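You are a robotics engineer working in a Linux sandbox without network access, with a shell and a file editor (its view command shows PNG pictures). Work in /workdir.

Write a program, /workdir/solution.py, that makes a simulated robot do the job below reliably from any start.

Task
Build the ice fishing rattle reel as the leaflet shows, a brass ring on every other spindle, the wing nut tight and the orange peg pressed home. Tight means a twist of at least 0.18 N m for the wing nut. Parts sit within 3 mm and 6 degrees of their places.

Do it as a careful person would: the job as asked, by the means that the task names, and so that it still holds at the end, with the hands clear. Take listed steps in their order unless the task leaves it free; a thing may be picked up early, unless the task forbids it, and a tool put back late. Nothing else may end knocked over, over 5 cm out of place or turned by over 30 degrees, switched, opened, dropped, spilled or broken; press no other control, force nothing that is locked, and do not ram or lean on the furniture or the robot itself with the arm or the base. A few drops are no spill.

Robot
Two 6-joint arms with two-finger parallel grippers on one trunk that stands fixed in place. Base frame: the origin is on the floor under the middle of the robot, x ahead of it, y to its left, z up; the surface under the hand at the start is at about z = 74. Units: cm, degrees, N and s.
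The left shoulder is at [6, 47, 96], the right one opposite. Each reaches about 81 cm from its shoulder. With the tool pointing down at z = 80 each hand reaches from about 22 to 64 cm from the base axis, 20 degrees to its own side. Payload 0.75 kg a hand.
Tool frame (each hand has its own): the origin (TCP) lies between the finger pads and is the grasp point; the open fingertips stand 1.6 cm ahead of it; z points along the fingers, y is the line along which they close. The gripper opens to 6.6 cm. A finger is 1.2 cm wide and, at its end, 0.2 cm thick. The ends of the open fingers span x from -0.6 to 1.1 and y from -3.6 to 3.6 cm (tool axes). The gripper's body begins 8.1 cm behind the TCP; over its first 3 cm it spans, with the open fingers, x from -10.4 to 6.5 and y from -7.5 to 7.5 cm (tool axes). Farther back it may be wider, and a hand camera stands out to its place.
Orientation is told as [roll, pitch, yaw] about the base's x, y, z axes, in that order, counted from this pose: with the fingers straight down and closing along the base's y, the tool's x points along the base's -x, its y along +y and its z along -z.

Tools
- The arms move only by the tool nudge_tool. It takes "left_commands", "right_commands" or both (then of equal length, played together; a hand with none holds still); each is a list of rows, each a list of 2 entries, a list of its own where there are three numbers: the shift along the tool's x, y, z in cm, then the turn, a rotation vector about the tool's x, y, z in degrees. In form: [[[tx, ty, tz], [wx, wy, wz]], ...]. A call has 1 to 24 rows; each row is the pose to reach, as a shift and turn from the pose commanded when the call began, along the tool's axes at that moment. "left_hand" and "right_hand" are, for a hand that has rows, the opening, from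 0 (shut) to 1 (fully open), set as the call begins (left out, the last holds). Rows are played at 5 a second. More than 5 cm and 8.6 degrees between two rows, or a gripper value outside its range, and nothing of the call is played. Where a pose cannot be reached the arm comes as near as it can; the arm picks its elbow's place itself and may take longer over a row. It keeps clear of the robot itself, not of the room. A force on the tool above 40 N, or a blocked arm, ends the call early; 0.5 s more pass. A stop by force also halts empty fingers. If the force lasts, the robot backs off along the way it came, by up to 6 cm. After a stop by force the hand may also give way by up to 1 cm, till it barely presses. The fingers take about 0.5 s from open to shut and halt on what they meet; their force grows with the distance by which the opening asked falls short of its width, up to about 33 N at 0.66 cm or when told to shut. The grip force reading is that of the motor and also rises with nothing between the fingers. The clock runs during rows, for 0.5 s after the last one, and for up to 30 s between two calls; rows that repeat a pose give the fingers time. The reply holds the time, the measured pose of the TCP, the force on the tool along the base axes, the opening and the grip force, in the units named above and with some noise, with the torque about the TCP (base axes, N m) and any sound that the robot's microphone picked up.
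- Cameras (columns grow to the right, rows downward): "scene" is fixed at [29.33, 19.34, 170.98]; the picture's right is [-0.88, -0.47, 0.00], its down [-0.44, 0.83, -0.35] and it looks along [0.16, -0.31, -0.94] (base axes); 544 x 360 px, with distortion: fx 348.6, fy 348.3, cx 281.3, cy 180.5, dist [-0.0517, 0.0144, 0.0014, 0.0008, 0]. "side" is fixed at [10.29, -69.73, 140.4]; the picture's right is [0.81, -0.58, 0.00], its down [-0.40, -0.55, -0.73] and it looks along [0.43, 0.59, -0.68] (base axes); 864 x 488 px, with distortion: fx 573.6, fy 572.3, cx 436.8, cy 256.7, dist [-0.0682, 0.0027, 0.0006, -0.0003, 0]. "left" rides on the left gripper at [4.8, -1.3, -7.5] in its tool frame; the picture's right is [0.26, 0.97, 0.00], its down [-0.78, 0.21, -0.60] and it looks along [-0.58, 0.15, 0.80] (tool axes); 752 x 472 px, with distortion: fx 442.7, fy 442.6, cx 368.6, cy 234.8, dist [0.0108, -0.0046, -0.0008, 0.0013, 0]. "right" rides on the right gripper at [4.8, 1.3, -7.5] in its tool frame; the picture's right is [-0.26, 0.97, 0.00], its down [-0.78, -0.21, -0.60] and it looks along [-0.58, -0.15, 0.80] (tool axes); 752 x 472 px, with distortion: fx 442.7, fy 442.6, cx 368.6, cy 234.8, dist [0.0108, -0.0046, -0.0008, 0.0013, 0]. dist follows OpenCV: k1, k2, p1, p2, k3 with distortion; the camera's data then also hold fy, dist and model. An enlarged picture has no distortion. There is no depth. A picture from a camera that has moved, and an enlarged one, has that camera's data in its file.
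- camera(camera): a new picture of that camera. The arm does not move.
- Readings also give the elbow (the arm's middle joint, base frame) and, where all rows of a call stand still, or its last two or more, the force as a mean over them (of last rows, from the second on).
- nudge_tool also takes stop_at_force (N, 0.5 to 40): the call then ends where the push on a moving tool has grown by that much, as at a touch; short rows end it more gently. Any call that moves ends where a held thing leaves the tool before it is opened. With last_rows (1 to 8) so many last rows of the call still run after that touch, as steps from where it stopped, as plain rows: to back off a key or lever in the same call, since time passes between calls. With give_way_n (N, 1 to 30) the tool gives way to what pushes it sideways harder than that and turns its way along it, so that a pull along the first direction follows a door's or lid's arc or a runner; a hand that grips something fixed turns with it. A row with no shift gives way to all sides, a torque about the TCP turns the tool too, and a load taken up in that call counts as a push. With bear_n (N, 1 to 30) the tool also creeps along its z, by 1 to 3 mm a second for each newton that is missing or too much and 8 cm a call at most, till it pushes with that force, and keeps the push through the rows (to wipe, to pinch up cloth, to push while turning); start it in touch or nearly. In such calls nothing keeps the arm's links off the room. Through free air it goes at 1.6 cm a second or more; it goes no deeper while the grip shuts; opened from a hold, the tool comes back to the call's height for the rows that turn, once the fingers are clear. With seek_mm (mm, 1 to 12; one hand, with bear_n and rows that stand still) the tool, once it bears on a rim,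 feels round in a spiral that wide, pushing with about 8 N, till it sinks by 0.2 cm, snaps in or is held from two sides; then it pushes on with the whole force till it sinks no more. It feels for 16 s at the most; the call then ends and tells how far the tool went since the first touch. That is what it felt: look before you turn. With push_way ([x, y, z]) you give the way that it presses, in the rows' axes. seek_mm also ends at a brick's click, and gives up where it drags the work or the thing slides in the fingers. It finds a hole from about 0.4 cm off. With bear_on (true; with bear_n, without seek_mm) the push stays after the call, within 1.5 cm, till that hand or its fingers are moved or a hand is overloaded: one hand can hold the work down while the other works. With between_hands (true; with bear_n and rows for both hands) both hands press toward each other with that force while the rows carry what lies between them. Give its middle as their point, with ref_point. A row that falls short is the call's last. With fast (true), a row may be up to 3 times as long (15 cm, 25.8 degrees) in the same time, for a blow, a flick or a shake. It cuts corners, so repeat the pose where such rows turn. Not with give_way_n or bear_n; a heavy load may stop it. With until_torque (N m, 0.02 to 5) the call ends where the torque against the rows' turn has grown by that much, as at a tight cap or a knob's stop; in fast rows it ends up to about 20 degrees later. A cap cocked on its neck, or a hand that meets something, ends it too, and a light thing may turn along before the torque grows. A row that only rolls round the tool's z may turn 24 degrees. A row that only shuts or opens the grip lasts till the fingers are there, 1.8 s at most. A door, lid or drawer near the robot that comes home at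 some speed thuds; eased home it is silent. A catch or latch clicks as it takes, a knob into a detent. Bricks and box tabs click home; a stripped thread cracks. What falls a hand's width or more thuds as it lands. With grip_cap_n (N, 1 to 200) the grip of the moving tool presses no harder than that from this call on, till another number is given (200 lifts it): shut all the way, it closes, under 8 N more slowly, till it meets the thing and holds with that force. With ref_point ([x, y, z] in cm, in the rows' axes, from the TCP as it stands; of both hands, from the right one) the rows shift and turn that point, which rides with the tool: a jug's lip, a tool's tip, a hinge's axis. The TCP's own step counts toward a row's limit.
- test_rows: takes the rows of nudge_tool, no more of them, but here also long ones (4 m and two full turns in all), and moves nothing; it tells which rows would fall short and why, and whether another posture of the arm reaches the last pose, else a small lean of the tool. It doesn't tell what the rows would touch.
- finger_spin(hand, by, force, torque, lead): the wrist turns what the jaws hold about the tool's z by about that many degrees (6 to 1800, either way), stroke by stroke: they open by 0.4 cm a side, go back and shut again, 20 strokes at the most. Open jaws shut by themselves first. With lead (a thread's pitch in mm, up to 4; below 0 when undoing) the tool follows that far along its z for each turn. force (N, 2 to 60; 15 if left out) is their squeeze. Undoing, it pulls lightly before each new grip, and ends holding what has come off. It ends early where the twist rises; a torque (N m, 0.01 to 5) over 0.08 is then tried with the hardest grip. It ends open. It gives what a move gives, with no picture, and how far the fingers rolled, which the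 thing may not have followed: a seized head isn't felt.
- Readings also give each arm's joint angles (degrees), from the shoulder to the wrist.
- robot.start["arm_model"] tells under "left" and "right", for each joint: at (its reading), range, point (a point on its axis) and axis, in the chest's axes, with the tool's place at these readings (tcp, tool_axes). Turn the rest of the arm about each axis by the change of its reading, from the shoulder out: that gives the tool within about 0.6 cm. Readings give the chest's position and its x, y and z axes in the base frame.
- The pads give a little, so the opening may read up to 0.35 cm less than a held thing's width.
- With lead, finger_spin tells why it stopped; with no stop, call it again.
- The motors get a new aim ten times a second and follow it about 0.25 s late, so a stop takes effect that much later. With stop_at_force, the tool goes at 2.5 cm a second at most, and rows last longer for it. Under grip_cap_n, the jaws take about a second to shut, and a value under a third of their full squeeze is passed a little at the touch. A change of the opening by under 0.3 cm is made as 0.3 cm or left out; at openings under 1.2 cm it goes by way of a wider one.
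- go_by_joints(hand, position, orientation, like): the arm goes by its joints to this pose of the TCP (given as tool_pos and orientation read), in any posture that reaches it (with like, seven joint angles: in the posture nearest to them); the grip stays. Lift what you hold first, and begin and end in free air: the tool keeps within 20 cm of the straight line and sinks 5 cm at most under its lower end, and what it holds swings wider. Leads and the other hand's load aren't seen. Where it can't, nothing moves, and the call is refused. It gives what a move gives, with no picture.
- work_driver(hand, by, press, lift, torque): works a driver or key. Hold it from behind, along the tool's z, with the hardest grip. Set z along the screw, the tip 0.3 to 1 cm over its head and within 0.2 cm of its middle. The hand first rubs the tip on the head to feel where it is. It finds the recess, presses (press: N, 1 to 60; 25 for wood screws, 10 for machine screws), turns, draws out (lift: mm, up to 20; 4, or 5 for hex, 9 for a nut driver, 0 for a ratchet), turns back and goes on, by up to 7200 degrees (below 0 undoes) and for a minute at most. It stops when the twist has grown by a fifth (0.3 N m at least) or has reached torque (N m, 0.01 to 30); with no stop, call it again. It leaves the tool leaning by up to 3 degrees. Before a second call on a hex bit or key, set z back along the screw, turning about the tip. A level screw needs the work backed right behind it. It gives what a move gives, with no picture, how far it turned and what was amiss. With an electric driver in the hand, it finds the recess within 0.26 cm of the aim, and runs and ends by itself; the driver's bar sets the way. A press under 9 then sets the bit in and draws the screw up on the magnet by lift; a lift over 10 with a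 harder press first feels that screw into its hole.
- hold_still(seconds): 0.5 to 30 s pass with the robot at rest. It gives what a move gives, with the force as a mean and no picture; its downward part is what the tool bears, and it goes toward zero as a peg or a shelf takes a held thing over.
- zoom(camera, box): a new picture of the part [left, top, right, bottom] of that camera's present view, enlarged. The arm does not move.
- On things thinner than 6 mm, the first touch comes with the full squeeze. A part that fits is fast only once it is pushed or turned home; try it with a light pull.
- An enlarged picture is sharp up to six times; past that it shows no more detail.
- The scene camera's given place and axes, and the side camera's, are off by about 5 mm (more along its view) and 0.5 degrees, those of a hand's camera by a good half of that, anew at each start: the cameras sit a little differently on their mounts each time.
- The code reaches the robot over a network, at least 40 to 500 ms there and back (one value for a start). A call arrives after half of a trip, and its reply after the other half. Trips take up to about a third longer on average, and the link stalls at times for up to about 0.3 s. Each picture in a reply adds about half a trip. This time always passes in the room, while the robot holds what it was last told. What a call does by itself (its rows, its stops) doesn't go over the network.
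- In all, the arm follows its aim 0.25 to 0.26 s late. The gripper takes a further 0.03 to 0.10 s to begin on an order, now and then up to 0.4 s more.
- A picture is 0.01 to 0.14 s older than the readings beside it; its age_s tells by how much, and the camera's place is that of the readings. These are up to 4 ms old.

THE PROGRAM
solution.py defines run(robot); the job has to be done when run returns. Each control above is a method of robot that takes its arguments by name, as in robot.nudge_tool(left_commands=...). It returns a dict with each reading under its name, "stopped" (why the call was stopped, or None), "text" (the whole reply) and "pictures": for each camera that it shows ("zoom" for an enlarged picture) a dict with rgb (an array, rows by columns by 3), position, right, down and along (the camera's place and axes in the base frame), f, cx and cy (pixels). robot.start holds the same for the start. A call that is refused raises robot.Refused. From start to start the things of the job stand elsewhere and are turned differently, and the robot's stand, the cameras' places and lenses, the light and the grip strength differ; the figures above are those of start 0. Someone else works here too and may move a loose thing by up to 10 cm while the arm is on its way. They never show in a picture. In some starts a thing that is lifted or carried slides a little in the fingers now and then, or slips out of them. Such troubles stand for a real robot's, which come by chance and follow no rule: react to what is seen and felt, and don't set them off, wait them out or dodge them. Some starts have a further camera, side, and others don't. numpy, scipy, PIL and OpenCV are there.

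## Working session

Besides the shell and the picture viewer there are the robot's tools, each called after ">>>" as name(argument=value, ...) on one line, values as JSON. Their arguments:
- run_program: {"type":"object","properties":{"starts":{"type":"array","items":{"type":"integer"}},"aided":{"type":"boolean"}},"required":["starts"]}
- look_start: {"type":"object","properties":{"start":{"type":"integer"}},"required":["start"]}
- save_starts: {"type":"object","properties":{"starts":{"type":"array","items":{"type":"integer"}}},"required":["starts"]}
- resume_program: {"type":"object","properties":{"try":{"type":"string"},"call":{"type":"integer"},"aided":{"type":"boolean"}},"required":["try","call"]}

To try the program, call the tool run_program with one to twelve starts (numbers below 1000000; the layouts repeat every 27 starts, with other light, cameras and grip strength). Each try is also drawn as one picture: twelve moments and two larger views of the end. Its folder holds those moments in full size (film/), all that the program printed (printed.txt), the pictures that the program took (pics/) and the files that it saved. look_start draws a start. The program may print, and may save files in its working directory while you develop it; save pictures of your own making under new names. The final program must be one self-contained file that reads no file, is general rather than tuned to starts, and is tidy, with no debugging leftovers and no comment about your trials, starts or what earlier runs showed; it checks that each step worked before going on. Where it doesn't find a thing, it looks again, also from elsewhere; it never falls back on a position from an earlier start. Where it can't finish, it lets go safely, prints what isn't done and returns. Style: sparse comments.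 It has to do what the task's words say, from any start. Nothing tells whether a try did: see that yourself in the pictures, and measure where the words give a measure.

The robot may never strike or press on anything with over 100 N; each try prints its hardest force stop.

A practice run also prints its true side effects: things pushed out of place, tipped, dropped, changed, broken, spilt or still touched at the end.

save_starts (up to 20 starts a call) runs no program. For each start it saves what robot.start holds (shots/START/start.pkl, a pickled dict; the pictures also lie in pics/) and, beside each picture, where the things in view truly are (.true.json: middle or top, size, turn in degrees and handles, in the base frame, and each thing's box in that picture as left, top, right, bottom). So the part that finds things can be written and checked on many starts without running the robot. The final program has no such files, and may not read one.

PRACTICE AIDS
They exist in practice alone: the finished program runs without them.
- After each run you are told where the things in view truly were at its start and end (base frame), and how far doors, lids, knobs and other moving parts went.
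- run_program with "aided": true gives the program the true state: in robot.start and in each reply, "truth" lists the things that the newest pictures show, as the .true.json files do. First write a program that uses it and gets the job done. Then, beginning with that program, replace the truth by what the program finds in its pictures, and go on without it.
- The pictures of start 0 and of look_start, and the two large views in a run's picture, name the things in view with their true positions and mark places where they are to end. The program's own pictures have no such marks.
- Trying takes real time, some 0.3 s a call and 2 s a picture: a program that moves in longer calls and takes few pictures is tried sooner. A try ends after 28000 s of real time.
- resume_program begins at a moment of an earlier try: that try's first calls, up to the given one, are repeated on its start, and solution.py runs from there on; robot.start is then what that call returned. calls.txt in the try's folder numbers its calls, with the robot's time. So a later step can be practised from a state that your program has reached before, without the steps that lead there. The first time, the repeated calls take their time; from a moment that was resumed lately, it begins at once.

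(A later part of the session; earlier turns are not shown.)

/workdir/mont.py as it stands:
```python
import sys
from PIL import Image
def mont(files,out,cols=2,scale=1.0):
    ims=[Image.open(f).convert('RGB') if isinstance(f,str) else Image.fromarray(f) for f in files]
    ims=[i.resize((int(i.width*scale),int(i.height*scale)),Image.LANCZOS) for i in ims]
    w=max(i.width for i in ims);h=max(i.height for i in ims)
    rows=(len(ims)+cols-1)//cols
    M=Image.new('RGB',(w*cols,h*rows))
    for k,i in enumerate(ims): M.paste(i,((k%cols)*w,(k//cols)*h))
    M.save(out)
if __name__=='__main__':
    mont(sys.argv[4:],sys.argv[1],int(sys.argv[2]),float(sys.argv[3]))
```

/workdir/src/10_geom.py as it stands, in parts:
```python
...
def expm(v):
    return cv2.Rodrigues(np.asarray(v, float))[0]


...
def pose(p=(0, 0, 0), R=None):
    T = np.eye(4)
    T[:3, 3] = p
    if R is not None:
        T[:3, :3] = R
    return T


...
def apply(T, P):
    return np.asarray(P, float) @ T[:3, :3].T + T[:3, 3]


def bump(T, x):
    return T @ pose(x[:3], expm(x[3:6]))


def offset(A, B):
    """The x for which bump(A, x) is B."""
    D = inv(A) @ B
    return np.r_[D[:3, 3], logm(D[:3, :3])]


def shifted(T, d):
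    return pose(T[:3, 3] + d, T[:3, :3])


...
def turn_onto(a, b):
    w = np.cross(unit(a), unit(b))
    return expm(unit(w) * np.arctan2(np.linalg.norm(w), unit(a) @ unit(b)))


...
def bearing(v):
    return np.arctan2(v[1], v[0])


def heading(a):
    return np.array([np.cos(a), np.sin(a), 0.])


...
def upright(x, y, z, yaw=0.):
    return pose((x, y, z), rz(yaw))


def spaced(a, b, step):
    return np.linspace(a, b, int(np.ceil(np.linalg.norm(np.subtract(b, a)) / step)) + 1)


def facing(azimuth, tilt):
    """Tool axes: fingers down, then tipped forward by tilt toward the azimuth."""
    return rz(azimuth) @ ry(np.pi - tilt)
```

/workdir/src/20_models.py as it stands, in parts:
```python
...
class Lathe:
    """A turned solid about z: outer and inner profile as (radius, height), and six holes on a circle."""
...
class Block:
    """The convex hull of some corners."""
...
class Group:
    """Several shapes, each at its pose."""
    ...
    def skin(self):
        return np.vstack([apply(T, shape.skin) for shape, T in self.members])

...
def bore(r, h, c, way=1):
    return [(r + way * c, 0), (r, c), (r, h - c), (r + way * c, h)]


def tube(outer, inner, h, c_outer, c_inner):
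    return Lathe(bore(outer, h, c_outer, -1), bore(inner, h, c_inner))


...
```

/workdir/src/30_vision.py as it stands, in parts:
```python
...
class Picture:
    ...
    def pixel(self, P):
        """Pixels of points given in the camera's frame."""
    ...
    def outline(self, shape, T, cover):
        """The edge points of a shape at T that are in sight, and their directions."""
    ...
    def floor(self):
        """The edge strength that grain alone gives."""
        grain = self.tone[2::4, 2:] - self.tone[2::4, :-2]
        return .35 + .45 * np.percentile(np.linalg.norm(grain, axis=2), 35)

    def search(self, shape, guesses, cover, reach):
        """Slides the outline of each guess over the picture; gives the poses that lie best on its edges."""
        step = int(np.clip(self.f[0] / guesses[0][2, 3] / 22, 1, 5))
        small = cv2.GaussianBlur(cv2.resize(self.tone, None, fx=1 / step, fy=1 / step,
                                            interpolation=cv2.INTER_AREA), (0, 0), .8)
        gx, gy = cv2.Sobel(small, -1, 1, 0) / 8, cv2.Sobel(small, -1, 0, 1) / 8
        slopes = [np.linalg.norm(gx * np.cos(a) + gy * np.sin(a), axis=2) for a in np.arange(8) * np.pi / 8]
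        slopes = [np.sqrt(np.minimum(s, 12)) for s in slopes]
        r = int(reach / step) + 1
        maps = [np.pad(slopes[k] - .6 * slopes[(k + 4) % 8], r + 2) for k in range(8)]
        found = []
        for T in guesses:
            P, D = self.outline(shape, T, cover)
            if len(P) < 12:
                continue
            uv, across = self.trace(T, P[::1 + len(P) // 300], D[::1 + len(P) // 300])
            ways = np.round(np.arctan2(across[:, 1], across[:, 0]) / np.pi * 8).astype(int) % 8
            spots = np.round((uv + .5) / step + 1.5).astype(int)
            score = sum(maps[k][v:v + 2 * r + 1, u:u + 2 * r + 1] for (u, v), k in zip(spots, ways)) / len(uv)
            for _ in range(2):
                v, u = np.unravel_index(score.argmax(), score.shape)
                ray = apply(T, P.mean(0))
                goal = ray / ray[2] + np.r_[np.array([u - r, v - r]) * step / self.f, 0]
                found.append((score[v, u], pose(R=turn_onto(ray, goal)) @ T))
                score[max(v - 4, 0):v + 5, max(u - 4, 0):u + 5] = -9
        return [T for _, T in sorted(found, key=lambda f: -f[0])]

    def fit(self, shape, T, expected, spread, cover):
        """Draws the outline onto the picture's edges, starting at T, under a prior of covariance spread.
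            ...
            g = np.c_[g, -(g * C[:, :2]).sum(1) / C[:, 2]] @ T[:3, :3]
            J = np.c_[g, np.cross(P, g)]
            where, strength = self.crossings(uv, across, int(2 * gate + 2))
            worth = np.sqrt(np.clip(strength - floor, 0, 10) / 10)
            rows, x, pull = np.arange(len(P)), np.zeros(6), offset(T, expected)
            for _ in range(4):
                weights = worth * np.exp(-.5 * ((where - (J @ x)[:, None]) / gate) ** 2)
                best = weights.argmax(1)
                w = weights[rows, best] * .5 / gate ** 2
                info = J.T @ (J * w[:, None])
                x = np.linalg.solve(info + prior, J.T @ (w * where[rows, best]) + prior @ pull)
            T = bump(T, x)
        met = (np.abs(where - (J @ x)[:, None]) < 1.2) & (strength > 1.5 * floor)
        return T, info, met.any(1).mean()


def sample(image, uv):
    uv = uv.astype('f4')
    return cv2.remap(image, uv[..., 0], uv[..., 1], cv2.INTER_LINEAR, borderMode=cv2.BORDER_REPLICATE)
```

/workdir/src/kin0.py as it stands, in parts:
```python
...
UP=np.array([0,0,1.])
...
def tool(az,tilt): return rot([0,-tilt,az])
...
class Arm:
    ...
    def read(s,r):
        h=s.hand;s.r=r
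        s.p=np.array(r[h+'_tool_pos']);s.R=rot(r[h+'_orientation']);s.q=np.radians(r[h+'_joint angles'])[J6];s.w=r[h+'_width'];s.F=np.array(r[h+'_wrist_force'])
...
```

View /workdir/v/a.png

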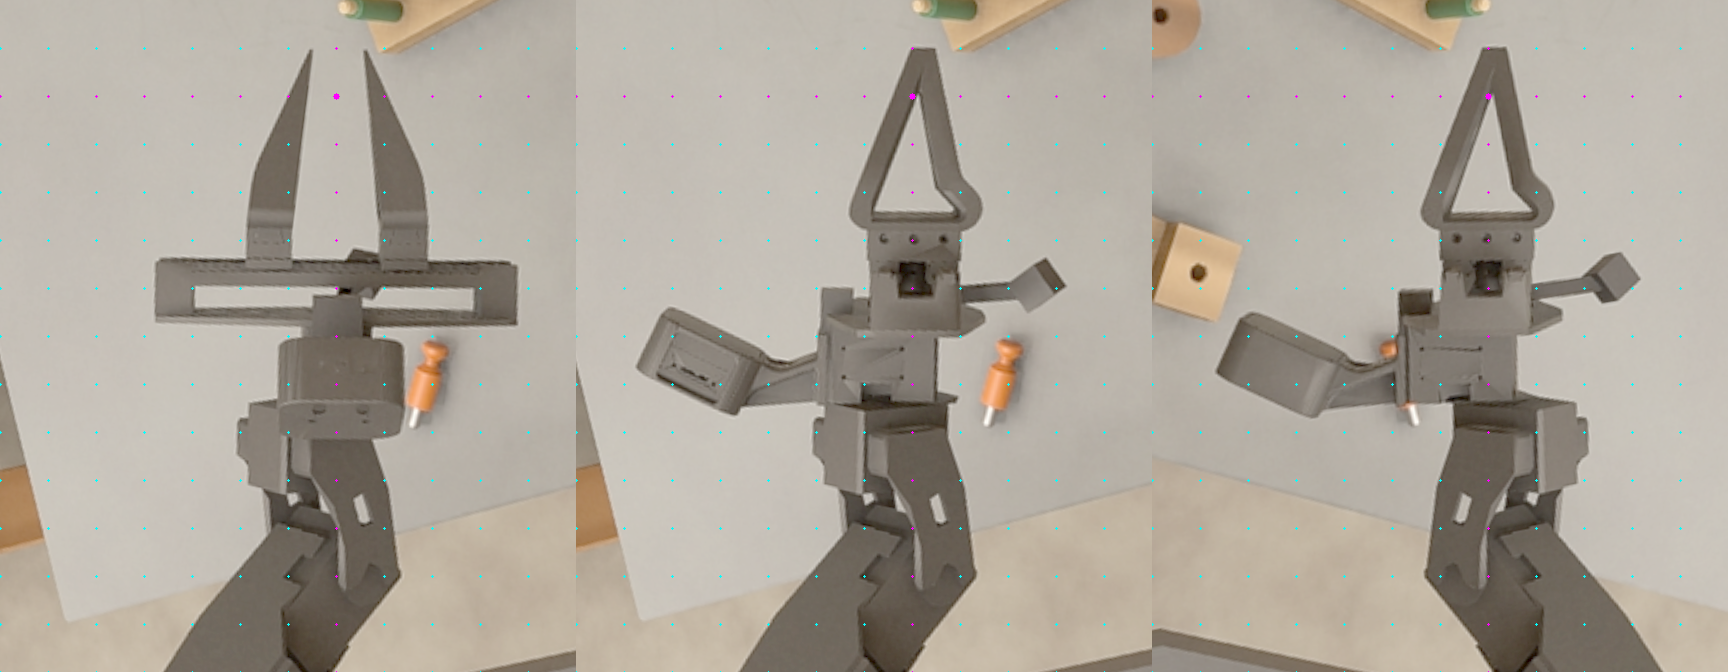

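```bash
cd /workdir && cat > src/25_parts.py <<'E'
def section(xs, ys, z):
    return list(itertools.product(xs, ys, [z]))


FULL_OPENING = 6.6
FINGERTIP = np.array([.27, 0, 1.6])
FINGER = Block(section((-.23, .77), (0, .2), 1.6) + section((-1.92, 1.76), (.48, 2.3), -3.3), 5)
KNUCKLE = Block(section((-1.92, 1.76), (.48, 2.3), -3.3) + section((-2.7, 2.9), (.6, 2.7), -4.6)
                + section((-2.7, 2.9), (.7, 2.7), -5.8) + section((-2, 2), (.8, 2.7), -7.3))
HOUSING = [box((-2, 2.1), (-7.5, 7.5), (-9.8, -7.2)), box((2, 6.5), (-2.4, 2.4), (-9.4, -7)),
           box((-4.2, 3.2), (-4, 4), (-23, -8.3)),
           Block([(x, y, z) for y in (-2.7, 2.7)
                  for x, z in ((-10.3, -9.1), (-11.5, -11.6), (-7.5, -13.7), (-4, -11), (-4, -13.3))])]


def jaws(width, shapes=(FINGER, KNUCKLE)):
    return [(shape, pose((0, s * width / 2, 0), np.diag([1, s, 1]))) for s in (1, -1) for shape in shapes]


def at_height(z):
    return pose((0, 0, z))


TAIL = 15.0
BOARD = Block([(x + r * np.cos(a), r * np.sin(a), z) for x, r in ((0, 5.5), (TAIL, 2.2))
               for a in np.arange(16) * np.pi / 8 for z in (0, 2)], 2)
AXLE = Lathe([(.4, 2), (.4, 11.2), (.4, 12.86), (.28, 13)])
SOCKET = Pit([(.4, 1.9), (.5, 2)])
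BASE = Group(BOARD, AXLE, (SOCKET, pose((TAIL, 0, 0))))
SPACER = tube(1.1, .44, 1.2, .05, .1)
DISC = Lathe([(6, 0), (6, 1), (1.5, 1.001), (1.5, 2.35), (1.45, 2.4)], bore(.44, 2.4, .1), bore(.44, 1, .12))
SLEEVE = tube(1.3, .44, 3.15, .05, .1)
SPINDLE = Lathe([(.25, 0), (.4, .15), (.4, .899), (.6, .9), (.7, 1), (.7, 5.4), (.6, 5.5), (.4, 5.501), (.4, 6.25),
                 (.25, 6.4)])
RING = tube(1.15, .82, 1.2, .05, .08)
WASHER = tube(1.4, .44, .4, .04, .06)
COLLAR = tube(1.1, .44, .5, .04, .08)
WING = [(.65, .25), (1.4, .8), (1.7, 1.4), (1.6, 1.8), (1.2, 1.85), (.8, 1.45), (.62, 1)]
NUT = Group(Lathe([(.85, 0), (.7, 1)], [(.4, 0), (.4, 1)]),
            *[Block([(s * x, y, z) for x, z in WING for y in (-.13, .13)], 6) for s in (1, -1)])
PEG = Lathe([(.28, 0), (.4, .15), (.4, 1.499), (.85, 1.5), (.85, 3.8), (.42, 4.2), (.42, 4.5), (.85, 4.9), (.85, 5.3),
             (.65, 5.45)])
RACK = box((-6, 6), (-4, 4), (0, 2.2))
TRAY = Group(box((-2.3, 8.2), (-2.2, 2.2), (0, 1)), box((-1.8, 5.9), (-.65, .65), (1, 2)),
             box((8.2, 12.2), (-2.2, 2.2), (0, 3)))


E
cat > src/35_filter.py <<'E'
# ---------------------------------------------------------------- where things are

def spread(across, up, tilt, turn):
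    return np.array([across, across, up, tilt * DEG, tilt * DEG, turn * DEG])


class Filter:
    """A Kalman filter over the errors of all frames: arms, cameras and things."""
    NOISE = np.diag(spread(.012, .012, .05, .05) ** 2)

    def __init__(self):
        self.x, self.P = np.zeros(0), np.zeros((0, 0))

    def add(self, count):
        self.x, self.P = np.pad(self.x, (0, count)), np.pad(self.P, (0, count))
        return np.arange(len(self.x) - count, len(self.x))

    def forget(self, slots):
        self.x[slots] = self.P[slots] = self.P[:, slots] = 0

    def loosen(self, slots, by):
        self.P[slots, slots] += np.square(by)

    def predict(self, camera, thing):
        """The thing's pose from the camera, its Jacobian and its covariance."""
        T = inv(camera.at()) @ thing.at()
        H = np.zeros((6, len(self.x)))
        for i in set(camera.chain()) ^ set(thing.chain()):
            self.x[i] += 1e-5
            H[:, i] = offset(T, inv(camera.at()) @ thing.at()) / 1e-5
            self.x[i] -= 1e-5
        return T, H, H @ self.P @ H.T + self.NOISE

    def update(self, camera, thing, seen, info):
        before = self.x.copy()
        for _ in range(2):
            T, H, S = self.predict(camera, thing)
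            gain = self.P @ H.T @ np.linalg.inv(S)
            self.x = before + gain @ (offset(T, seen) + H @ (self.x - before))
        self.P = self.P - gain @ (S - np.linalg.inv(np.linalg.inv(S) + info)) @ gain.T


class Frame:
    """A pose on a parent frame, with an error in the filter."""

    def __init__(self, belief, parent, T, doubt):
        self.belief, self.slots = belief, belief.add(6)
        self.put(parent, T, doubt)

    def put(self, parent, T, doubt, lie=np.eye(4)):
        self.parent, self.base, self.lie = parent, T, lie
        self.belief.forget(self.slots)
        self.loosen(doubt)

    def loosen(self, doubt):
        self.belief.loosen(self.slots, doubt)

    def local(self):
        x = self.belief.x[self.slots]
        return self.base @ pose(x[:3], expm([x[3], x[4], 0]) @ rz(x[5])) @ self.lie

    def at(self):
        return self.local() if self.parent is None else self.parent.at() @ self.local()

    def chain(self):
        return list(self.slots) + ([] if self.parent is None else self.parent.chain())


class Thing(Frame):
    def __init__(self, belief, name, shape, parent, T, doubt, period=0.):
        super().__init__(belief, parent, T, doubt)
        self.name, self.shape, self.period = name, shape, period

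    def place(self):
        return self.at()[:3, 3]


def sight(picture, camera, thing, cover, least=.5):
    """Looks for the thing where the filter allows it to be; if it is there, the filter takes it in."""
    belief, shape, turn = thing.belief, thing.shape, thing.slots[5]
    T, _, S = belief.predict(camera, thing)
    middle = apply(T, shape.skin.mean(0))
    if middle[2] < 1:
        return False
    view = turn_onto(middle, UP) @ T[:3, :3]
    across, _, deep = np.sqrt(np.diag(view @ S[:3, :3] @ view.T)).clip(min=np.sqrt(view[1] @ S[:3, :3] @ view[1]) * np.eye(3)[0])
    size, distance = np.ptp(shape.skin, axis=0).max() / 2, np.linalg.norm(middle)
    turn_doubt = min(2.5 * np.sqrt(belief.P[turn, turn]), thing.period / 2)
    turns = spaced(-turn_doubt, turn_doubt, .4 / size) if turn_doubt * size > .2 else [0.]
    scale_doubt = 2 * deep / distance
    scales = spaced(1 - scale_doubt, 1 + scale_doubt, .2 / size) if scale_doubt * size > .15 else [1.]
    was, guesses = belief.x[turn], []
    for a in turns:
        belief.x[turn] = was + a
        G = inv(camera.at()) @ thing.at()
        guesses += [(was + a, shifted(G, (k - 1) * middle)) for k in scales]
    reach = (3.5 * across + .15) * picture.f[0] / distance
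    best = (least, None)
    for k, start in picture.search(shape, [G for _, G in guesses], cover, reach)[:4]:
        belief.x[turn] = guesses[k][0]
        T, _, S = belief.predict(camera, thing)
        seen, info, share = picture.fit(shape, start, T, S, cover)
        miss = offset(T, seen)
        odd = miss @ np.linalg.solve(S, miss)
        TRACE('cand', thing, picture, seen, cover, share, odd)
        if share - .005 * odd > best[0]:
            best = (share - .005 * odd, (belief.x[turn], seen, info, share, odd, miss))
    if best[1] is None:
        belief.x[turn] = was
        TRACE('miss', thing, picture, T, cover, 0, 0)
        return False
    belief.x[turn], seen, info = best[1][:3]
    TRACE('seen', thing, picture, seen, cover, *best[1][3:], camera=camera, info=info)
    belief.update(camera, thing, seen, info)
    return True


E
cat > src/40_arm.py <<'E'
# ---------------------------------------------------------------- arms

UPPER_ARM, FOREARM, WRIST, BEND = 30.58, 30.0, 19.97, 11.23 * DEG
LOWEST = np.array([-120, -60, 20, -150, 14, -168]) * DEG
HIGHEST = np.array([120, 68, 150, 150, 120, 168]) * DEG
FINGERS_DOWN = np.diag([-1., 1, -1])


def forward(q):
    """The tool's pose from the shoulder."""
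    turn = rz(q[0])
    fore = turn @ ry(q[1] + q[2])
    R = fore @ rz(q[3]) @ ry(q[4]) @ rz(q[5])
    return pose(turn @ ry(q[1] + BEND)[:, 2] * UPPER_ARM + fore[:, 2] * FOREARM + R[:, 2] * WRIST, R)


def backward(T):
    w = T[:3, 3] - WRIST * T[:3, 2]
    d, line = np.linalg.norm(w), np.arctan2(np.hypot(w[0], w[1]), w[2])
    a = np.arccos(np.clip((UPPER_ARM ** 2 + d * d - FOREARM ** 2) / (2 * UPPER_ARM * d), -1, 1))
    b = np.arccos(np.clip((FOREARM ** 2 + d * d - UPPER_ARM ** 2) / (2 * FOREARM * d), -1, 1))
    M = (rz(bearing(w)) @ ry(line + b)).T @ T[:3, :3]
    return np.array([bearing(w), line - a - BEND, a + b + BEND, np.arctan2(M[1, 2], M[0, 2]),
                     np.arccos(np.clip(M[2, 2], -1, 1)), np.arctan2(M[2, 1], -M[2, 0])])


def loads(q):
    """Gravity's torque on the second to fifth joint, roughly from -1 to 1."""
    upper, s, c = np.sin(q[1] + BEND), np.sin(q[1] + q[2]), np.cos(q[1] + q[2])
    hand = s * np.cos(q[4]) + c * np.cos(q[3]) * np.sin(q[4])
    return np.array([.55 * upper + .35 * s + .1 * hand, .78 * s + .22 * hand, -s * np.sin(q[3]) * np.sin(q[4]),
                     c * np.sin(q[4]) + s * np.cos(q[3]) * np.cos(q[4])])


def margin(q):
    """How far a posture is from the joints' limits, a stretched elbow and a straight wrist."""
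    return min((q - LOWEST).min(), (HIGHEST - q).min(), q[2] - 36 * DEG)


class Arm:
    """One arm. q is what its joints read; at() is where the tool truly is, as far as the filter knows."""
    DOUBT = np.r_[np.array([1, 1, 1, 2, 2, 2, .6, .6, .8, .8]) * DEG, .2]
    PLAY = np.array([.22, .9, .6, .35, .35, .35]) * DEG

    def __init__(self, robot, side, belief):
        self.robot, self.side, self.belief = robot, side, belief
        self.sign = 1 if side == 'left' else -1
        self.shoulder = np.array([6., 47 * self.sign, 96])
        self.slots = belief.add(len(self.DOUBT))
        belief.loosen(self.slots, self.DOUBT)
        self.lead = np.array([-self.PLAY, self.PLAY])
        self.take(robot.start)
        self.aim = None
        self.mount = inv(self.read) @ Picture(robot.start['pictures'][side]).T
        self.camera = Frame(belief, self, self.mount, spread(.2, .45, .25, .25))
        self.lens = robot.start['pictures'][side]
        self.load = None

    def take(self, reply):
        roll, pitch, yaw = np.array(reply[self.side + '_orientation']) * DEG
        self.read = pose(reply[self.side + '_tool_pos'], rz(yaw) @ ry(pitch) @ expm([roll, 0, 0]) @ FINGERS_DOWN)
        self.q = backward(shifted(self.read, -self.shoulder))
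        self.width, self.reply = reply[self.side + '_width'], reply

    def error(self, q):
        x = self.belief.x[self.slots]
        return x[:6] + np.r_[0, x[6:10] * loads(q), 0]

    def root(self):
        return self.shoulder + self.belief.x[self.slots[10]] * UP

    def at(self, q=None):
        q = self.q if q is None else q
        return shifted(forward(q + self.error(q)), self.root())

    def chain(self):
        return list(self.slots)

    def joints(self, T):
        q = backward(shifted(T, -self.root()))
        return q - self.error(q - self.error(q))

    def picture(self, box=None):
        if box is None:
            picture = Picture(self.robot.camera(camera=self.side)['pictures'][self.side])
        else:
            picture = Picture(self.robot.zoom(camera=self.side, box=box)['pictures']['zoom'])
        self.q = backward(shifted(picture.T @ inv(self.mount), -self.shoulder))
        return picture

    def anchor(self):
        """Rows count from the commanded pose; this makes that pose known again."""
        self.aim = shifted(forward(self.q + self.lead.mean(0)), self.shoulder)
        M = self.aim[:3, :3] @ FINGERS_DOWN
        angles = np.array([np.arctan2(M[2, 1], M[2, 2]), -np.arcsin(M[2, 0]), bearing(M[:, 0])]) / DEG
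        self.take(self.robot.go_by_joints(hand=self.side, position=self.aim[:3, 3].tolist(),
                                          orientation=angles.tolist(), like=list(self.reply[self.side + '_joint angles'])))

    def play(self, aims, opening=None, **options):
        """Commands these joint angles, one after another; tells why the arm stopped early, if it did."""
        poses = [self.aim]
        for q in aims:
            step = offset(poses[-1], shifted(forward(q), self.shoulder))
            n = int(max(np.linalg.norm(step[:3]) / 4.9, np.linalg.norm(step[3:]) / (8.4 * DEG))) + 1
            poses += [bump(poses[-1], step * k / n) for k in range(1, n + 1)]
        if opening is not None:
            options[self.side + '_hand'] = float(np.clip(opening / FULL_OPENING, 0, 1))
        for i in range(1, len(poses), 24):
            rows = [offset(self.aim, T) for T in poses[i:i + 24]]
            options[self.side + '_commands'] = [[x[:3].tolist(), (x[3:] / DEG).tolist()] for x in rows]
            self.take(self.robot.nudge_tool(**options))
            self.aim = poses[i + len(rows) - 1]
            if self.reply['stopped']:
                self.aim = None
                return self.reply['stopped']

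    def follow(self, path, opening=None, rest=2, free=True, **options):
        """Goes along a path of joint readings, leading each joint by what its friction holds back."""
        if self.aim is None:
            self.anchor()
        middle, way, aims, q0 = self.lead.mean(0), np.zeros(6), [], self.q
        mark = self.q
        for q in path:
            moved = np.abs(q - mark) > np.array([.02, .02, .03, .1, .1, .15]) * DEG
            way, mark = np.where(moved, np.sign(q - mark), way), np.where(moved, q, mark)
            aims.append(q + middle + way * (self.lead[1] - middle))
        stopped = self.play(aims + aims[-1:] * rest + [path[-1] + middle], opening, **options)
        short = path[-1] - self.q
        TRACE('move', self, q0, path, aims[-1], way, free, stopped)
        if free and not stopped:
            if np.abs(short).max() > 2.5 * DEG:
                self.aim = None
            else:
                for j in np.flatnonzero(way):
                    self.lead[int(way[j] > 0), j] += np.clip(.6 * short[j], -.3 * DEG, .3 * DEG)
        return stopped

    def line(self, start, goal, step):
        """Joint readings along a straight line of the tool."""
        x = offset(start, goal)
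        n = int(max(np.linalg.norm(x[:3]) / step, np.linalg.norm(x[3:]) / (2.2 * step * DEG))) + 1
        return [self.joints(bump(start, x * k / n)) for k in range(1, n + 1)]

    def glide(self, goal, step=1.5, **options):
        return self.follow(self.line(self.at(), goal, step), **options)

    def settle(self, goal, point=FINGERTIP, within=.06):
        """Brings a point of the tool to the goal with the first three joints, and gives what is left."""
        for attempt in range(7):
            miss = goal - apply(self.at(), point)
            if np.linalg.norm(miss * [1, 1, .4]) < within * (1 + attempt / 5) or attempt == 6:
                return miss
            J = np.array([apply(self.at(self.q + d), point) - apply(self.at(), point) for d in np.eye(6)[:3] * 1e-4])
            self.follow([self.q + np.r_[np.linalg.solve(J.T / 1e-4, miss), 0, 0, 0]])

    def grip(self, opening, rows=3, **options):
        if self.aim is None:
            self.anchor()
        return self.play([backward(shifted(self.aim, -self.shoulder))] * rows, opening, **options)

    def arc(self, q0, q1, floor):
        """Joint readings from one posture to another, raised where the fingertips would dip under the floor."""
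        A, B = self.at(q0), self.at(q1)
        n = int(max(np.abs(q1 - q0).max() / (6 * DEG), np.linalg.norm(A[:3, 3] - B[:3, 3]) / 3.5)) + 1
        path = []
        for k in range(1, n):
            q = q0 + (q1 - q0) * k / n
            for _ in range(3):
                tip = apply(self.at(q), FINGERTIP) - self.shoulder
                q[1] -= max(floor - self.shoulder[2] - tip[2], 0) / max(np.hypot(tip[0], tip[1]), 20)
            path.append(q)
        return path + [q1]


E
python - <<'E'
s=open('/workdir/src/30_vision.py').read()
s=s.replace("for T in guesses:\n","for n, T in enumerate(guesses):\n")
s=s.replace("found.append((score[v, u], pose(R=turn_onto(ray, goal)) @ T))","found.append((score[v, u], n, pose(R=turn_onto(ray, goal)) @ T))")
s=s.replace("return [T for _, T in sorted(found, key=lambda f: -f[0])]","return [f[1:] for f in sorted(found, key=lambda f: -f[0])]")
s=s.replace("w = weights[rows, best] * .5 / gate ** 2","w = weights[rows, best] * min(.7, 20 / len(P))")
s=s.replace("gives the poses that lie best on its edges","gives (guess, pose), the best on its edges first")
open('/workdir/src/30_vision.py','w').write(s)
E
```

```text
(no output)
```

```bash
cd /workdir && python - <<'E'
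s=open('/workdir/src/35_filter.py').read()
a=s.index("    across, _, deep =");b=s.index("    size, distance")
s=s[:a]+"    *across, deep = np.sqrt(np.diag(view @ S[:3, :3] @ view.T))\n"+s[b:]
s=s.replace("3.5 * across + .15","3.5 * max(across) + .15")
open('/workdir/src/35_filter.py','w').write(s)
s=open('/workdir/src/40_arm.py').read()
s=s.replace("""        self.mount = inv(self.read) @ Picture(robot.start['pictures'][side]).T
""","""        self.first = Picture(robot.start['pictures'][side])
        self.mount = inv(self.read) @ self.first.T
""").replace("        self.lens = robot.start['pictures'][side]\n","")
open('/workdir/src/40_arm.py','w').write(s)
E
cat > src/50_bench.py <<'E'
# ---------------------------------------------------------------- the bench and what is on it

class Bench:
    def __init__(self, robot):
        self.robot, self.belief = robot, Filter()
        self.arms = [Arm(robot, side, self.belief) for side in ('left', 'right')]
        self.things = []

    def add(self, name, shape, parent, T, doubt, period=0.):
        self.things.append(Thing(self.belief, name, shape, parent, T, doubt, period))
        return self.things[-1]

    def cover(self, camera, but=None):
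        """All that may hide a thing from a camera, in that camera's frame."""
        solids = [(t.shape, t.at()) for t in self.things if t is not but]
        solids += [(shape, arm.at() @ T) for arm in self.arms for shape, T in jaws(arm.width)]
        solids += [(shape, arm.at()) for arm in self.arms if arm.camera is not camera for shape in HOUSING]
        back = inv(camera.at())
        return Group(*[(shape, back @ T) for shape, T in solids])

    def find_fingers(self, arm, picture):
        """The fingers in the picture tell how the camera sits on the hand."""
        tips = Thing(self.belief, 'fingers', Group(*jaws(arm.width, [FINGER])), arm, np.eye(4), np.zeros(6))
        return sight(picture, arm.camera, tips, Group(*[(s, inv(arm.camera.local()) @ T)
                                                       for s, T in jaws(arm.width, [KNUCKLE])]), .3)

    def snapshot(self, arm, things):
        """A picture of the hand's camera, enlarged as far as these things are sure to stay in it."""
        spots = []
        for thing in things:
            T, _, S = self.belief.predict(arm.camera, thing)
            P = apply(T, thing.shape.skin)
            room = (3 * np.sqrt(np.linalg.eigvalsh(S[:3, :3])[1]) + .4) * arm.first.f[0] / P[:, 2:].clip(4)
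            spots += [arm.first.pixel(P) - room, arm.first.pixel(P) + room]
        size = arm.first.size
        low, high = np.vstack(spots).min(0).clip(0, size), np.vstack(spots).max(0).clip(0, size)
        half = size * max(((high - low) / size).max(), .25) / 2
        if half[0] > .42 * size[0]:
            return arm.picture()
        middle = np.clip((low + high) / 2, half, size - half)
        return arm.picture([int(v) for v in np.r_[middle - half, middle + half]])

    def see(self, arm, *things, least=.5):
        picture = self.snapshot(arm, things)
        return [sight(picture, arm.camera, t, self.cover(arm.camera, t), least) for t in things]

    def travel(self, arm, goal, floor=90., **options):
        here = arm.at()
        rise = max(floor - 2 - apply(here, FINGERTIP)[2], 0) * UP
        drop = max(floor - 2 - apply(goal, FINGERTIP)[2], 0) * UP
        path = arm.line(here, shifted(here, rise), 2.5) + arm.arc(arm.joints(shifted(here, rise)),
                                                                 arm.joints(shifted(goal, drop)), floor - 2)
        return arm.follow(path + arm.line(shifted(goal, drop), goal, 2.5), **options)


def viewpoint(target, azimuth, tilt, distance, angle=23 * DEG):
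    """The tool's pose at which its camera has the target at this distance, just beyond the fingertips."""
    R = facing(azimuth, tilt)
    return pose(target - R @ [4.8 - distance * np.sin(angle), 0, distance * np.cos(angle) - 7.5], R)


E
cat > dev.py <<'E'
# ---- dev hooks
import pickle, time, os, sys, json, glob
np.set_printoptions(precision=2, suppress=True, linewidth=200)
LOG = {'move': [], 'seen': [], 'n': 0, 'verbose': 1, 'save': 1}
def draw(pic, shape, T, im=None, cover=None, col=(0, 255, 255)):
    im = pic.rgb.copy() if im is None else im
    P, D = pic.outline(shape, T, cover or Group())
    for u, v in np.round(pic.pixel(apply(T, P))).astype(int): im[v:v + 2, u:u + 2] = col
    return im
def TRACE(kind, *a, **k):
    if kind == 'move':
        arm, q0, path, aim, way, free, stopped = a
        LOG['move'].append(dict(side=arm.side, t=arm.reply['t'], q0=q0, goal=path[-1], n=len(path), aim=aim, way=way, free=free, q=arm.q, lead=arm.lead.copy()))
        if stopped: print('   STOPPED', stopped)
        if LOG['verbose'] > 1: print('   move', arm.side, arm.reply['t'], len(path), 'short', (path[-1] - arm.q) / DEG, 'miss', apply(arm.at(path[-1]), FINGERTIP) - apply(arm.at(), FINGERTIP))
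    elif kind in ('seen', 'miss'):
        thing, pic, T, cover, share, odd = a[:6]
        if not hasattr(pic, 'n'):
            LOG['n'] += 1; pic.n = LOG['n']; pic.im = pic.rgb.copy()
        if LOG['verbose']: print(f'  [{pic.n}] {kind} {thing.name} share {share:.2f} odd {odd:.1f}', *([a[6][:3], a[6][3:] / DEG] if kind == 'seen' else []))
        if LOG['save']:
            draw(pic, thing.shape, T, pic.im, cover, (0, 255, 255) if kind == 'seen' else (255, 0, 0))
            cv2.putText(pic.im, str(pic.n), (5, 22), 0, .7, (255, 255, 0), 2)
            cv2.imwrite(f'{LOG.get("dir", ".")}/see{pic.n:03d}.jpg', pic.im[..., ::-1], [cv2.IMWRITE_JPEG_QUALITY, 85])
        if kind == 'seen' and isinstance(k['camera'].parent, Arm):
            arm = k['camera'].parent
            LOG['seen'].append(dict(n=pic.n, side=arm.side, q=arm.q, name=thing.name, slot=thing.slots[0], T=T, info=k['info'], held=thing.parent is arm, mount=arm.mount, miss=a[6], share=share, odd=odd))
    elif kind == 'cand':
        if LOG['verbose'] > 2: print('     cand', a[0].name, a[4:], a[2][:3, 3])
    elif kind == 'note':
        print(*a)
def truth(n):
    names = {}
    for f in glob.glob(f'/workdir/shots/{n}/pics/*.true.json'):
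        for t in json.load(open(f))['things']: names[(t['name'], tuple(t['centre']))] = t
    return list(names.values())
E
cat > lib.py <<'E'
import glob,os,pickle,sys
sys.path.insert(0,'/workdir')
for _f in sorted(glob.glob('/workdir/src/[0-9]*.py'))+['/workdir/dev.py']: exec(compile(open(_f).read(),_f,'exec'))
from mont import mont
LOG['dir']='/workdir/v/see';os.makedirs(LOG['dir'],exist_ok=True)
def rect(pic,T,xr,yr,z=0,S=40,grid=1,plane='xy',gamma=1):
    a,b=np.meshgrid(np.arange(xr[0],xr[1],1/S),np.arange(yr[1],yr[0],-1/S))
    P=np.stack([a,b,a*0+z] if plane=='xy' else [a,a*0+z,b] if plane=='xz' else [a*0+z,a,b],-1)
    im=sample(pic.rgb,pic.pixel(apply(T,P)));im=(255*(im/255.)**gamma).astype('u1')
    for x in np.arange(np.ceil(xr[0]/grid)*grid,xr[1],grid):
        for y in np.arange(np.ceil(yr[0]/grid)*grid,yr[1],grid):
            cv2.circle(im,(int(round((x-xr[0])*S)),int(round((yr[1]-y)*S))),3 if abs(x)+abs(y)<1e-6 else 1,(0,255,255) if abs(x*y)>1e-6 else (255,0,255),-1)
    return im
class Fake:
    def __init__(s,start): s.start=start
E
cat > m7.py <<'E'
from lib import *
for n in range(27):
    b=Bench(Fake(pickle.load(open(f'shots/{n}/start.pkl','rb'))))
    for arm in b.arms:
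        t=time.time();b.find_fingers(arm,arm.first)
        if n==0: print(b.belief.x[arm.camera.slots],np.sqrt(np.diag(b.belief.P))[arm.camera.slots]*100,time.time()-t)
mont([f'v/see/see{i:03d}.jpg' for i in (1,2,5,12)],'v/a.png',2)
E
python m7.py
```

```text
  [1] seen fingers share 0.76 odd 2.1 [ 0.   -0.27  0.12] [ 0.05 -0.02  0.08]
[ 0.24  0.13 -0.05  0.    0.   -0.  ] [4.03 3.22 3.58 0.32 0.37 0.2 ] 0.12515544891357422
  [2] seen fingers share 0.65 odd 2.8 [-0.05 -0.01  0.35] [ 0.16  0.11 -0.27]
[-0.01  0.16 -0.31 -0.   -0.    0.01] [4.24 3.38 3.86 0.34 0.38 0.21] 0.13391685485839844
  [3] seen fingers share 0.74 odd 5.5 [0.08 0.38 0.34] [ 0.07  0.1  -0.22]
  [4] seen fingers share 0.68 odd 3.7 [0.25 0.13 0.03] [-0.11  0.08  0.35]
  [5] seen fingers share 0.79 odd 2.1 [0.15 0.24 0.02] [-0.05  0.12  0.04]
  [6] seen fingers share 0.70 odd 1.9 [0.1  0.06 0.25] [ 0.05  0.13 -0.14]
  [7] seen fingers share 0.67 odd 1.8 [0.06 0.11 0.23] [ 0.08  0.22 -0.05]
  [8] seen fingers share 0.70 odd 1.2 [-0.05  0.07  0.22] [ 0.06  0.06 -0.17]
  [9] seen fingers share 0.83 odd 1.1 [ 0.05 -0.03 -0.18] [-0.19 -0.07  0.12]
  [10] seen fingers share 0.81 odd 1.8 [-0.22  0.18  0.12] [ 0.06 -0.02 -0.12]
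  [11] seen fingers share 0.66 odd 1.7 [-0.14  0.04  0.39] [-0.13 -0.07  0.08]
  [12] seen fingers share 0.75 odd 0.9 [-0.14 -0.05  0.08] [ 0.15 -0.03 -0.15]
  [13] seen fingers share 0.69 odd 4.3 [-0.01  0.19  0.52] [-0.19  0.06  0.11]
  [14] seen fingers share 0.79 odd 2.4 [ 0.4  -0.06 -0.2 ] [ 0.08  0.12 -0.07]
  [15] seen fingers share 0.71 odd 0.7 [-0.02 -0.04  0.12] [-0.07 -0.14  0.07]
  [16] seen fingers share 0.70 odd 3.0 [-0.07 -0.3   0.3 ] [-0.04  0.06  0.2 ]
  [17] seen fingers share 0.81 odd 1.0 [ 0.02  0.17 -0.14] [-0.04  0.02 -0.01]
  [18] seen fingers share 0.75 odd 7.5 [ 0.75 -0.01 -0.26] [ 0.01  0.23 -0.01]
  [19] seen fingers share 0.81 odd 7.0 [ 0.54 -0.17 -0.12] [-0.12  0.3   0.32]
  [20] seen fingers share 0.79 odd 1.0 [0.12 0.14 0.  ] [ 0.06  0.11 -0.1 ]
  [21] seen fingers share 0.70 odd 3.2 [-0.04 -0.11  0.49] [0.04 0.06 0.08]
  [22] seen fingers share 0.76 odd 0.6 [ 0.16 -0.02  0.04] [ 0.04  0.02 -0.02]
  [23] seen fingers share 0.74 odd 4.4 [0.39 0.02 0.05] [-0.15  0.06  0.24]
  [24] seen fingers share 0.81 odd 0.6 [ 0.04 -0.06 -0.14] [-0.05  0.1   0.08]
  [25] seen fingers share 0.79 odd 2.6 [ 0.02 -0.24  0.23] [0.02 0.07 0.14]
  [26] seen fingers share 0.77 odd 8.4 [0.43 0.26 0.17] [-0.22  0.25  0.27]
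  [27] seen fingers share 0.79 odd 0.2 [ 0.07  0.07 -0.05] [-0.02  0.01 -0.03]
  [28] seen fingers share 0.64 odd 1.8 [ 0.02 -0.18  0.31] [0.01 0.12 0.02]
  [29] seen fingers share 0.73 odd 4.0 [0.26 0.03 0.32] [ 0.03  0.08 -0.04]
  [30] seen fingers share 0.66 odd 3.2 [ 0.43 -0.08 -0.48] [ 0.05  0.16 -0.07]
  [31] seen fingers share 0.79 odd 1.7 [ 0.12 -0.12  0.15] [-0.05  0.07  0.18]
  [32] seen fingers share 0.74 odd 2.8 [-0.22  0.23 -0.04] [ 0.02  0.02 -0.13]
  [33] seen fingers share 0.76 odd 3.1 [-0.09  0.36  0.18] [-0.12  0.07 -0.05]
  [34] seen fingers share 0.61 odd 1.9 [-0.11 -0.07  0.43] [ 0.09  0.12 -0.1 ]
  [35] seen fingers share 0.75 odd 0.7 [-0.06  0.04  0.27] [ 0.01 -0.02  0.  ]
  [36] seen fingers share 0.70 odd 4.3 [ 0.31 -0.01 -0.04] [ 0.25  0.16 -0.32]
  [37] seen fingers share 0.68 odd 5.2 [-0.02  0.1   0.63] [-0.11  0.1   0.17]
  [38] seen fingers share 0.65 odd 2.0 [-0.39 -0.04  0.37] [ 0.1   0.06 -0.09]
  [39] seen fingers share 0.83 odd 1.6 [-0.25 -0.05 -0.07] [-0.04 -0.11  0.04]
  [40] seen fingers share 0.72 odd 2.4 [ 0.24 -0.    0.2 ] [ 0.08  0.08 -0.01]
  [41] seen fingers share 0.72 odd 2.4 [0.29 0.05 0.01] [ 0.08 -0.03 -0.2 ]
  [42] seen fingers share 0.76 odd 3.5 [ 0.4   0.01 -0.09] [ 0.13  0.12 -0.23]
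  [43] seen fingers share 0.77 odd 6.2 [-0.33 -0.27  0.4 ] [-0.13  0.03  0.36]
  [44] seen fingers share 0.80 odd 1.4 [ 0.21  0.18 -0.22] [ 0.05  0.02 -0.15]
  [45] seen fingers share 0.74 odd 1.6 [ 0.27 -0.11 -0.1 ] [ 0.14  0.15 -0.09]
  [46] seen fingers share 0.64 odd 1.2 [-0.09  0.15  0.19] [-0.01  0.13 -0.05]
  [47] seen fingers share 0.68 odd 1.0 [-0.1  -0.12  0.2 ] [-0.04 -0.06  0.07]
  [48] seen fingers share 0.80 odd 0.4 [ 0.04  0.02 -0.14] [ 0.04  0.07 -0.1 ]
  [49] seen fingers share 0.75 odd 1.4 [ 0.01 -0.08 -0.19] [ 0.1   0.19 -0.05]
  [50] seen fingers share 0.75 odd 3.7 [ 0.44 -0.07 -0.02] [0.05 0.21 0.  ]
  [51] seen fingers share 0.68 odd 1.1 [-0.1   0.12  0.07] [-0.11  0.09  0.16]
  [52] seen fingers share 0.78 odd 1.9 [-0.07 -0.22 -0.1 ] [ 0.17 -0.03 -0.09]
  [53] seen fingers share 0.69 odd 1.7 [-0.09 -0.02  0.41] [-0.03 -0.    0.07]
  [54] seen fingers share 0.82 odd 1.0 [ 0.11  0.12 -0.29] [0.04 0.06 0.05]
```

View /workdir/v/a.png

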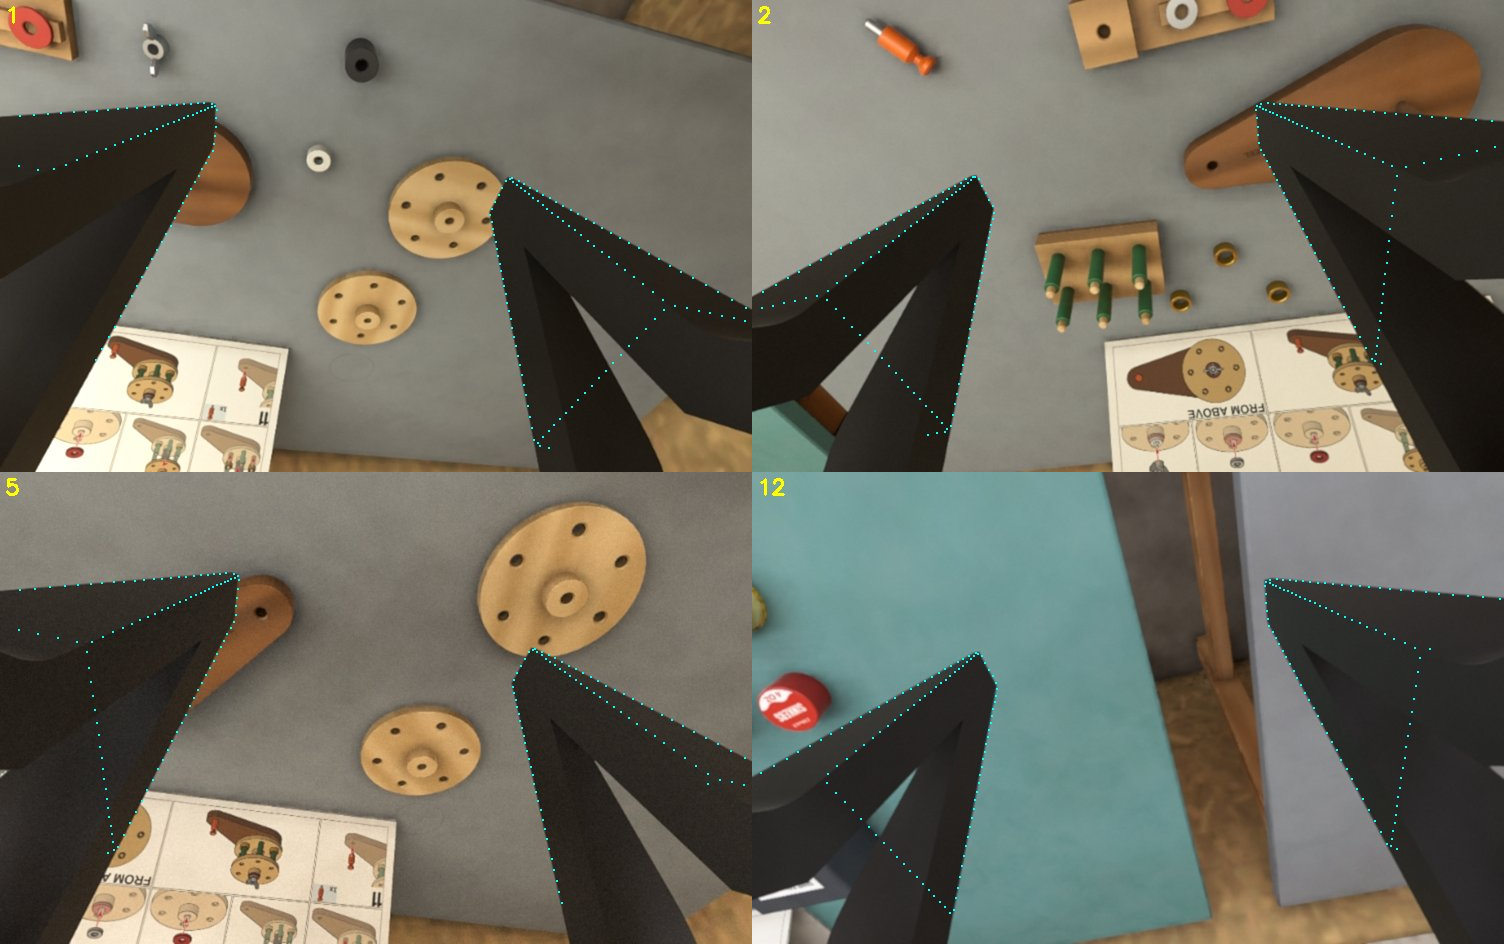

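```bash
cd /workdir && python - <<'E'
s=open('/workdir/src/40_arm.py').read()
s=s.replace("* DEG, .2]\n","* DEG, .2, .12, .08, .2]\n")
s=s.replace("return shifted(forward(q + self.error(q)), self.root())","return shifted(forward(q + self.error(q)), self.root()) @ pose(self.belief.x[self.slots[11:]])")
s=s.replace("q = backward(shifted(T, -self.root()))","q = backward(shifted(T @ pose(-self.belief.x[self.slots[11:]]), -self.root()))")
open('/workdir/src/40_arm.py','w').write(s)
E
cat >> dev.py <<'E'
def from_truth(b, n):
    out = {}
    for t in truth(n):
        c = np.array(t['centre']); a = t['yaw'] * DEG; nm = t['name'].split()[1]
        shape, z, per = {'arm': (BASE, 74, 2 * np.pi), 'spacer': (SPACER, 74, 0), 'disc': (DISC, 74, np.pi / 3), 'sleeve': (SLEEVE, 74, 0), 'spindle': (SPINDLE, 75.3, 0),
                         'ring': (RING, 74, 0), 'washer': (WASHER, 76, 0), 'collar': (COLLAR, 76, 0)}[nm]
        if nm == 'arm': c = c - 5.85 * heading(a)
        out.setdefault(nm, []).append(b.add(nm, shape, None, upright(c[0], c[1], z, a), spread(.5, .02, .1, 2 if per else 0), per))
    return out
E
cat > exp.py <<'E'
def run(robot):
    b=Bench(robot);L,R=b.arms
    for a in b.arms: b.find_fingers(a,a.first)
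    th=from_truth(b,0);LOG['verbose']=2
    shots=[]
    def view(arm,P,daz,tilt,dist):
        P=np.array(P,float);T=viewpoint(P,bearing(P-arm.shoulder)+daz*DEG,tilt*DEG,dist)
        q=arm.joints(T)
        if margin(q)<0: print('bad view',P,daz,tilt,q/DEG);return False
        b.travel(arm,T,floor=86);return True
    def shot(arm,name,P,daz,tilt,dist,r):
        if not view(arm,P,daz,tilt,dist): return
        c=apply(inv(arm.camera.at()),P);uv=arm.first.pixel(c);half=np.array([376,236])*min(1,r*442/c[2]/236);m=np.clip(uv,half,[752,472]-half)
        p=arm.picture([int(v) for v in np.r_[m-half,m+half]]);shots.append(dict(name=name,side=arm.side,q=arm.q,rgb=p.rgb,f=p.f,centre=p.centre,T=p.T))
    def park(arm): b.travel(arm,pose([27,52*arm.sign,102],facing(20*DEG*arm.sign,0)))
    park(R)
    d=min(th['disc'],key=lambda t:t.place()[0])
    for daz,tilt,dist in((0,10,24),(50,0,20),(-50,25,19),(0,-15,20)):
        if view(L,d.place()+UP,daz,tilt,dist): b.see(L,d)
    for t in (th['sleeve'][0],th['spacer'][0]):
        for daz,tilt,dist in((0,10,16),(40,20,15)):
            if view(L,t.place()+UP,daz,tilt,dist): b.see(L,t)
    for daz,tilt in((0,15),(50,25),(-50,25),(0,40)): shot(L,'nut',(36.1,-6.3,75),daz,tilt,15,2.8)
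    base=th['arm'][0]
    shot(L,'base',apply(base.at(),[0,0,2]),0,5,28,8)
    park(L)
    for t in (th['washer'][0],th['collar'][0],th['spindle'][0],th['ring'][0]):
        for daz,tilt,dist in((0,15,20),(45,10,16),(-45,25,16)):
            if view(R,t.place()+UP,daz,tilt,dist): b.see(R,t)
    for daz,tilt in((0,-15),(60,0),(-60,0),(0,10)): shot(R,'peg',(34.3,-40,75),daz,tilt,17,3.8)
    for daz,tilt in((0,-20),(90,0),(-90,0)): shot(R,'nut',(36.1,-6.3,75),daz,tilt,15,2.8)
    for daz,tilt in((0,0),(-40,20)): shot(R,'tray',(36.1,-20,75),daz,tilt,22,9)
    for x,dist,r in((0,28,8),(7,28,12),(15,18,4)):
        for daz,tilt in((0,0),(50,10),(-50,10)): shot(R,'base',apply(base.at(),[x,0,2]),daz,tilt,dist,r)
    for daz,tilt in((0,15),(40,30)): shot(R,'axle',apply(base.at(),[0,0,11]),daz,tilt,15,3)
    park(R)
    for s in shots:
        a=b.arms[s['side']=='right'];a.q=s['q'];s['C']=a.camera.at()
    for a in b.arms: print(b.belief.x[a.slots[:10]]/DEG,b.belief.x[a.slots[10:]],np.sqrt(np.diag(b.belief.P))[a.slots[:10]]/DEG,a.lead/DEG)
    pickle.dump((shots,LOG),open('shots.pkl','wb'))
E
cat > mk.sh <<'E'
#!/bin/bash
cd /workdir; cat src/[0-9]*.py dev.py ${1:-exp.py} > solution.py; python -m py_compile solution.py && echo ok
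E
chmod +x mk.sh; ./mk.sh
```

```text
ok
```

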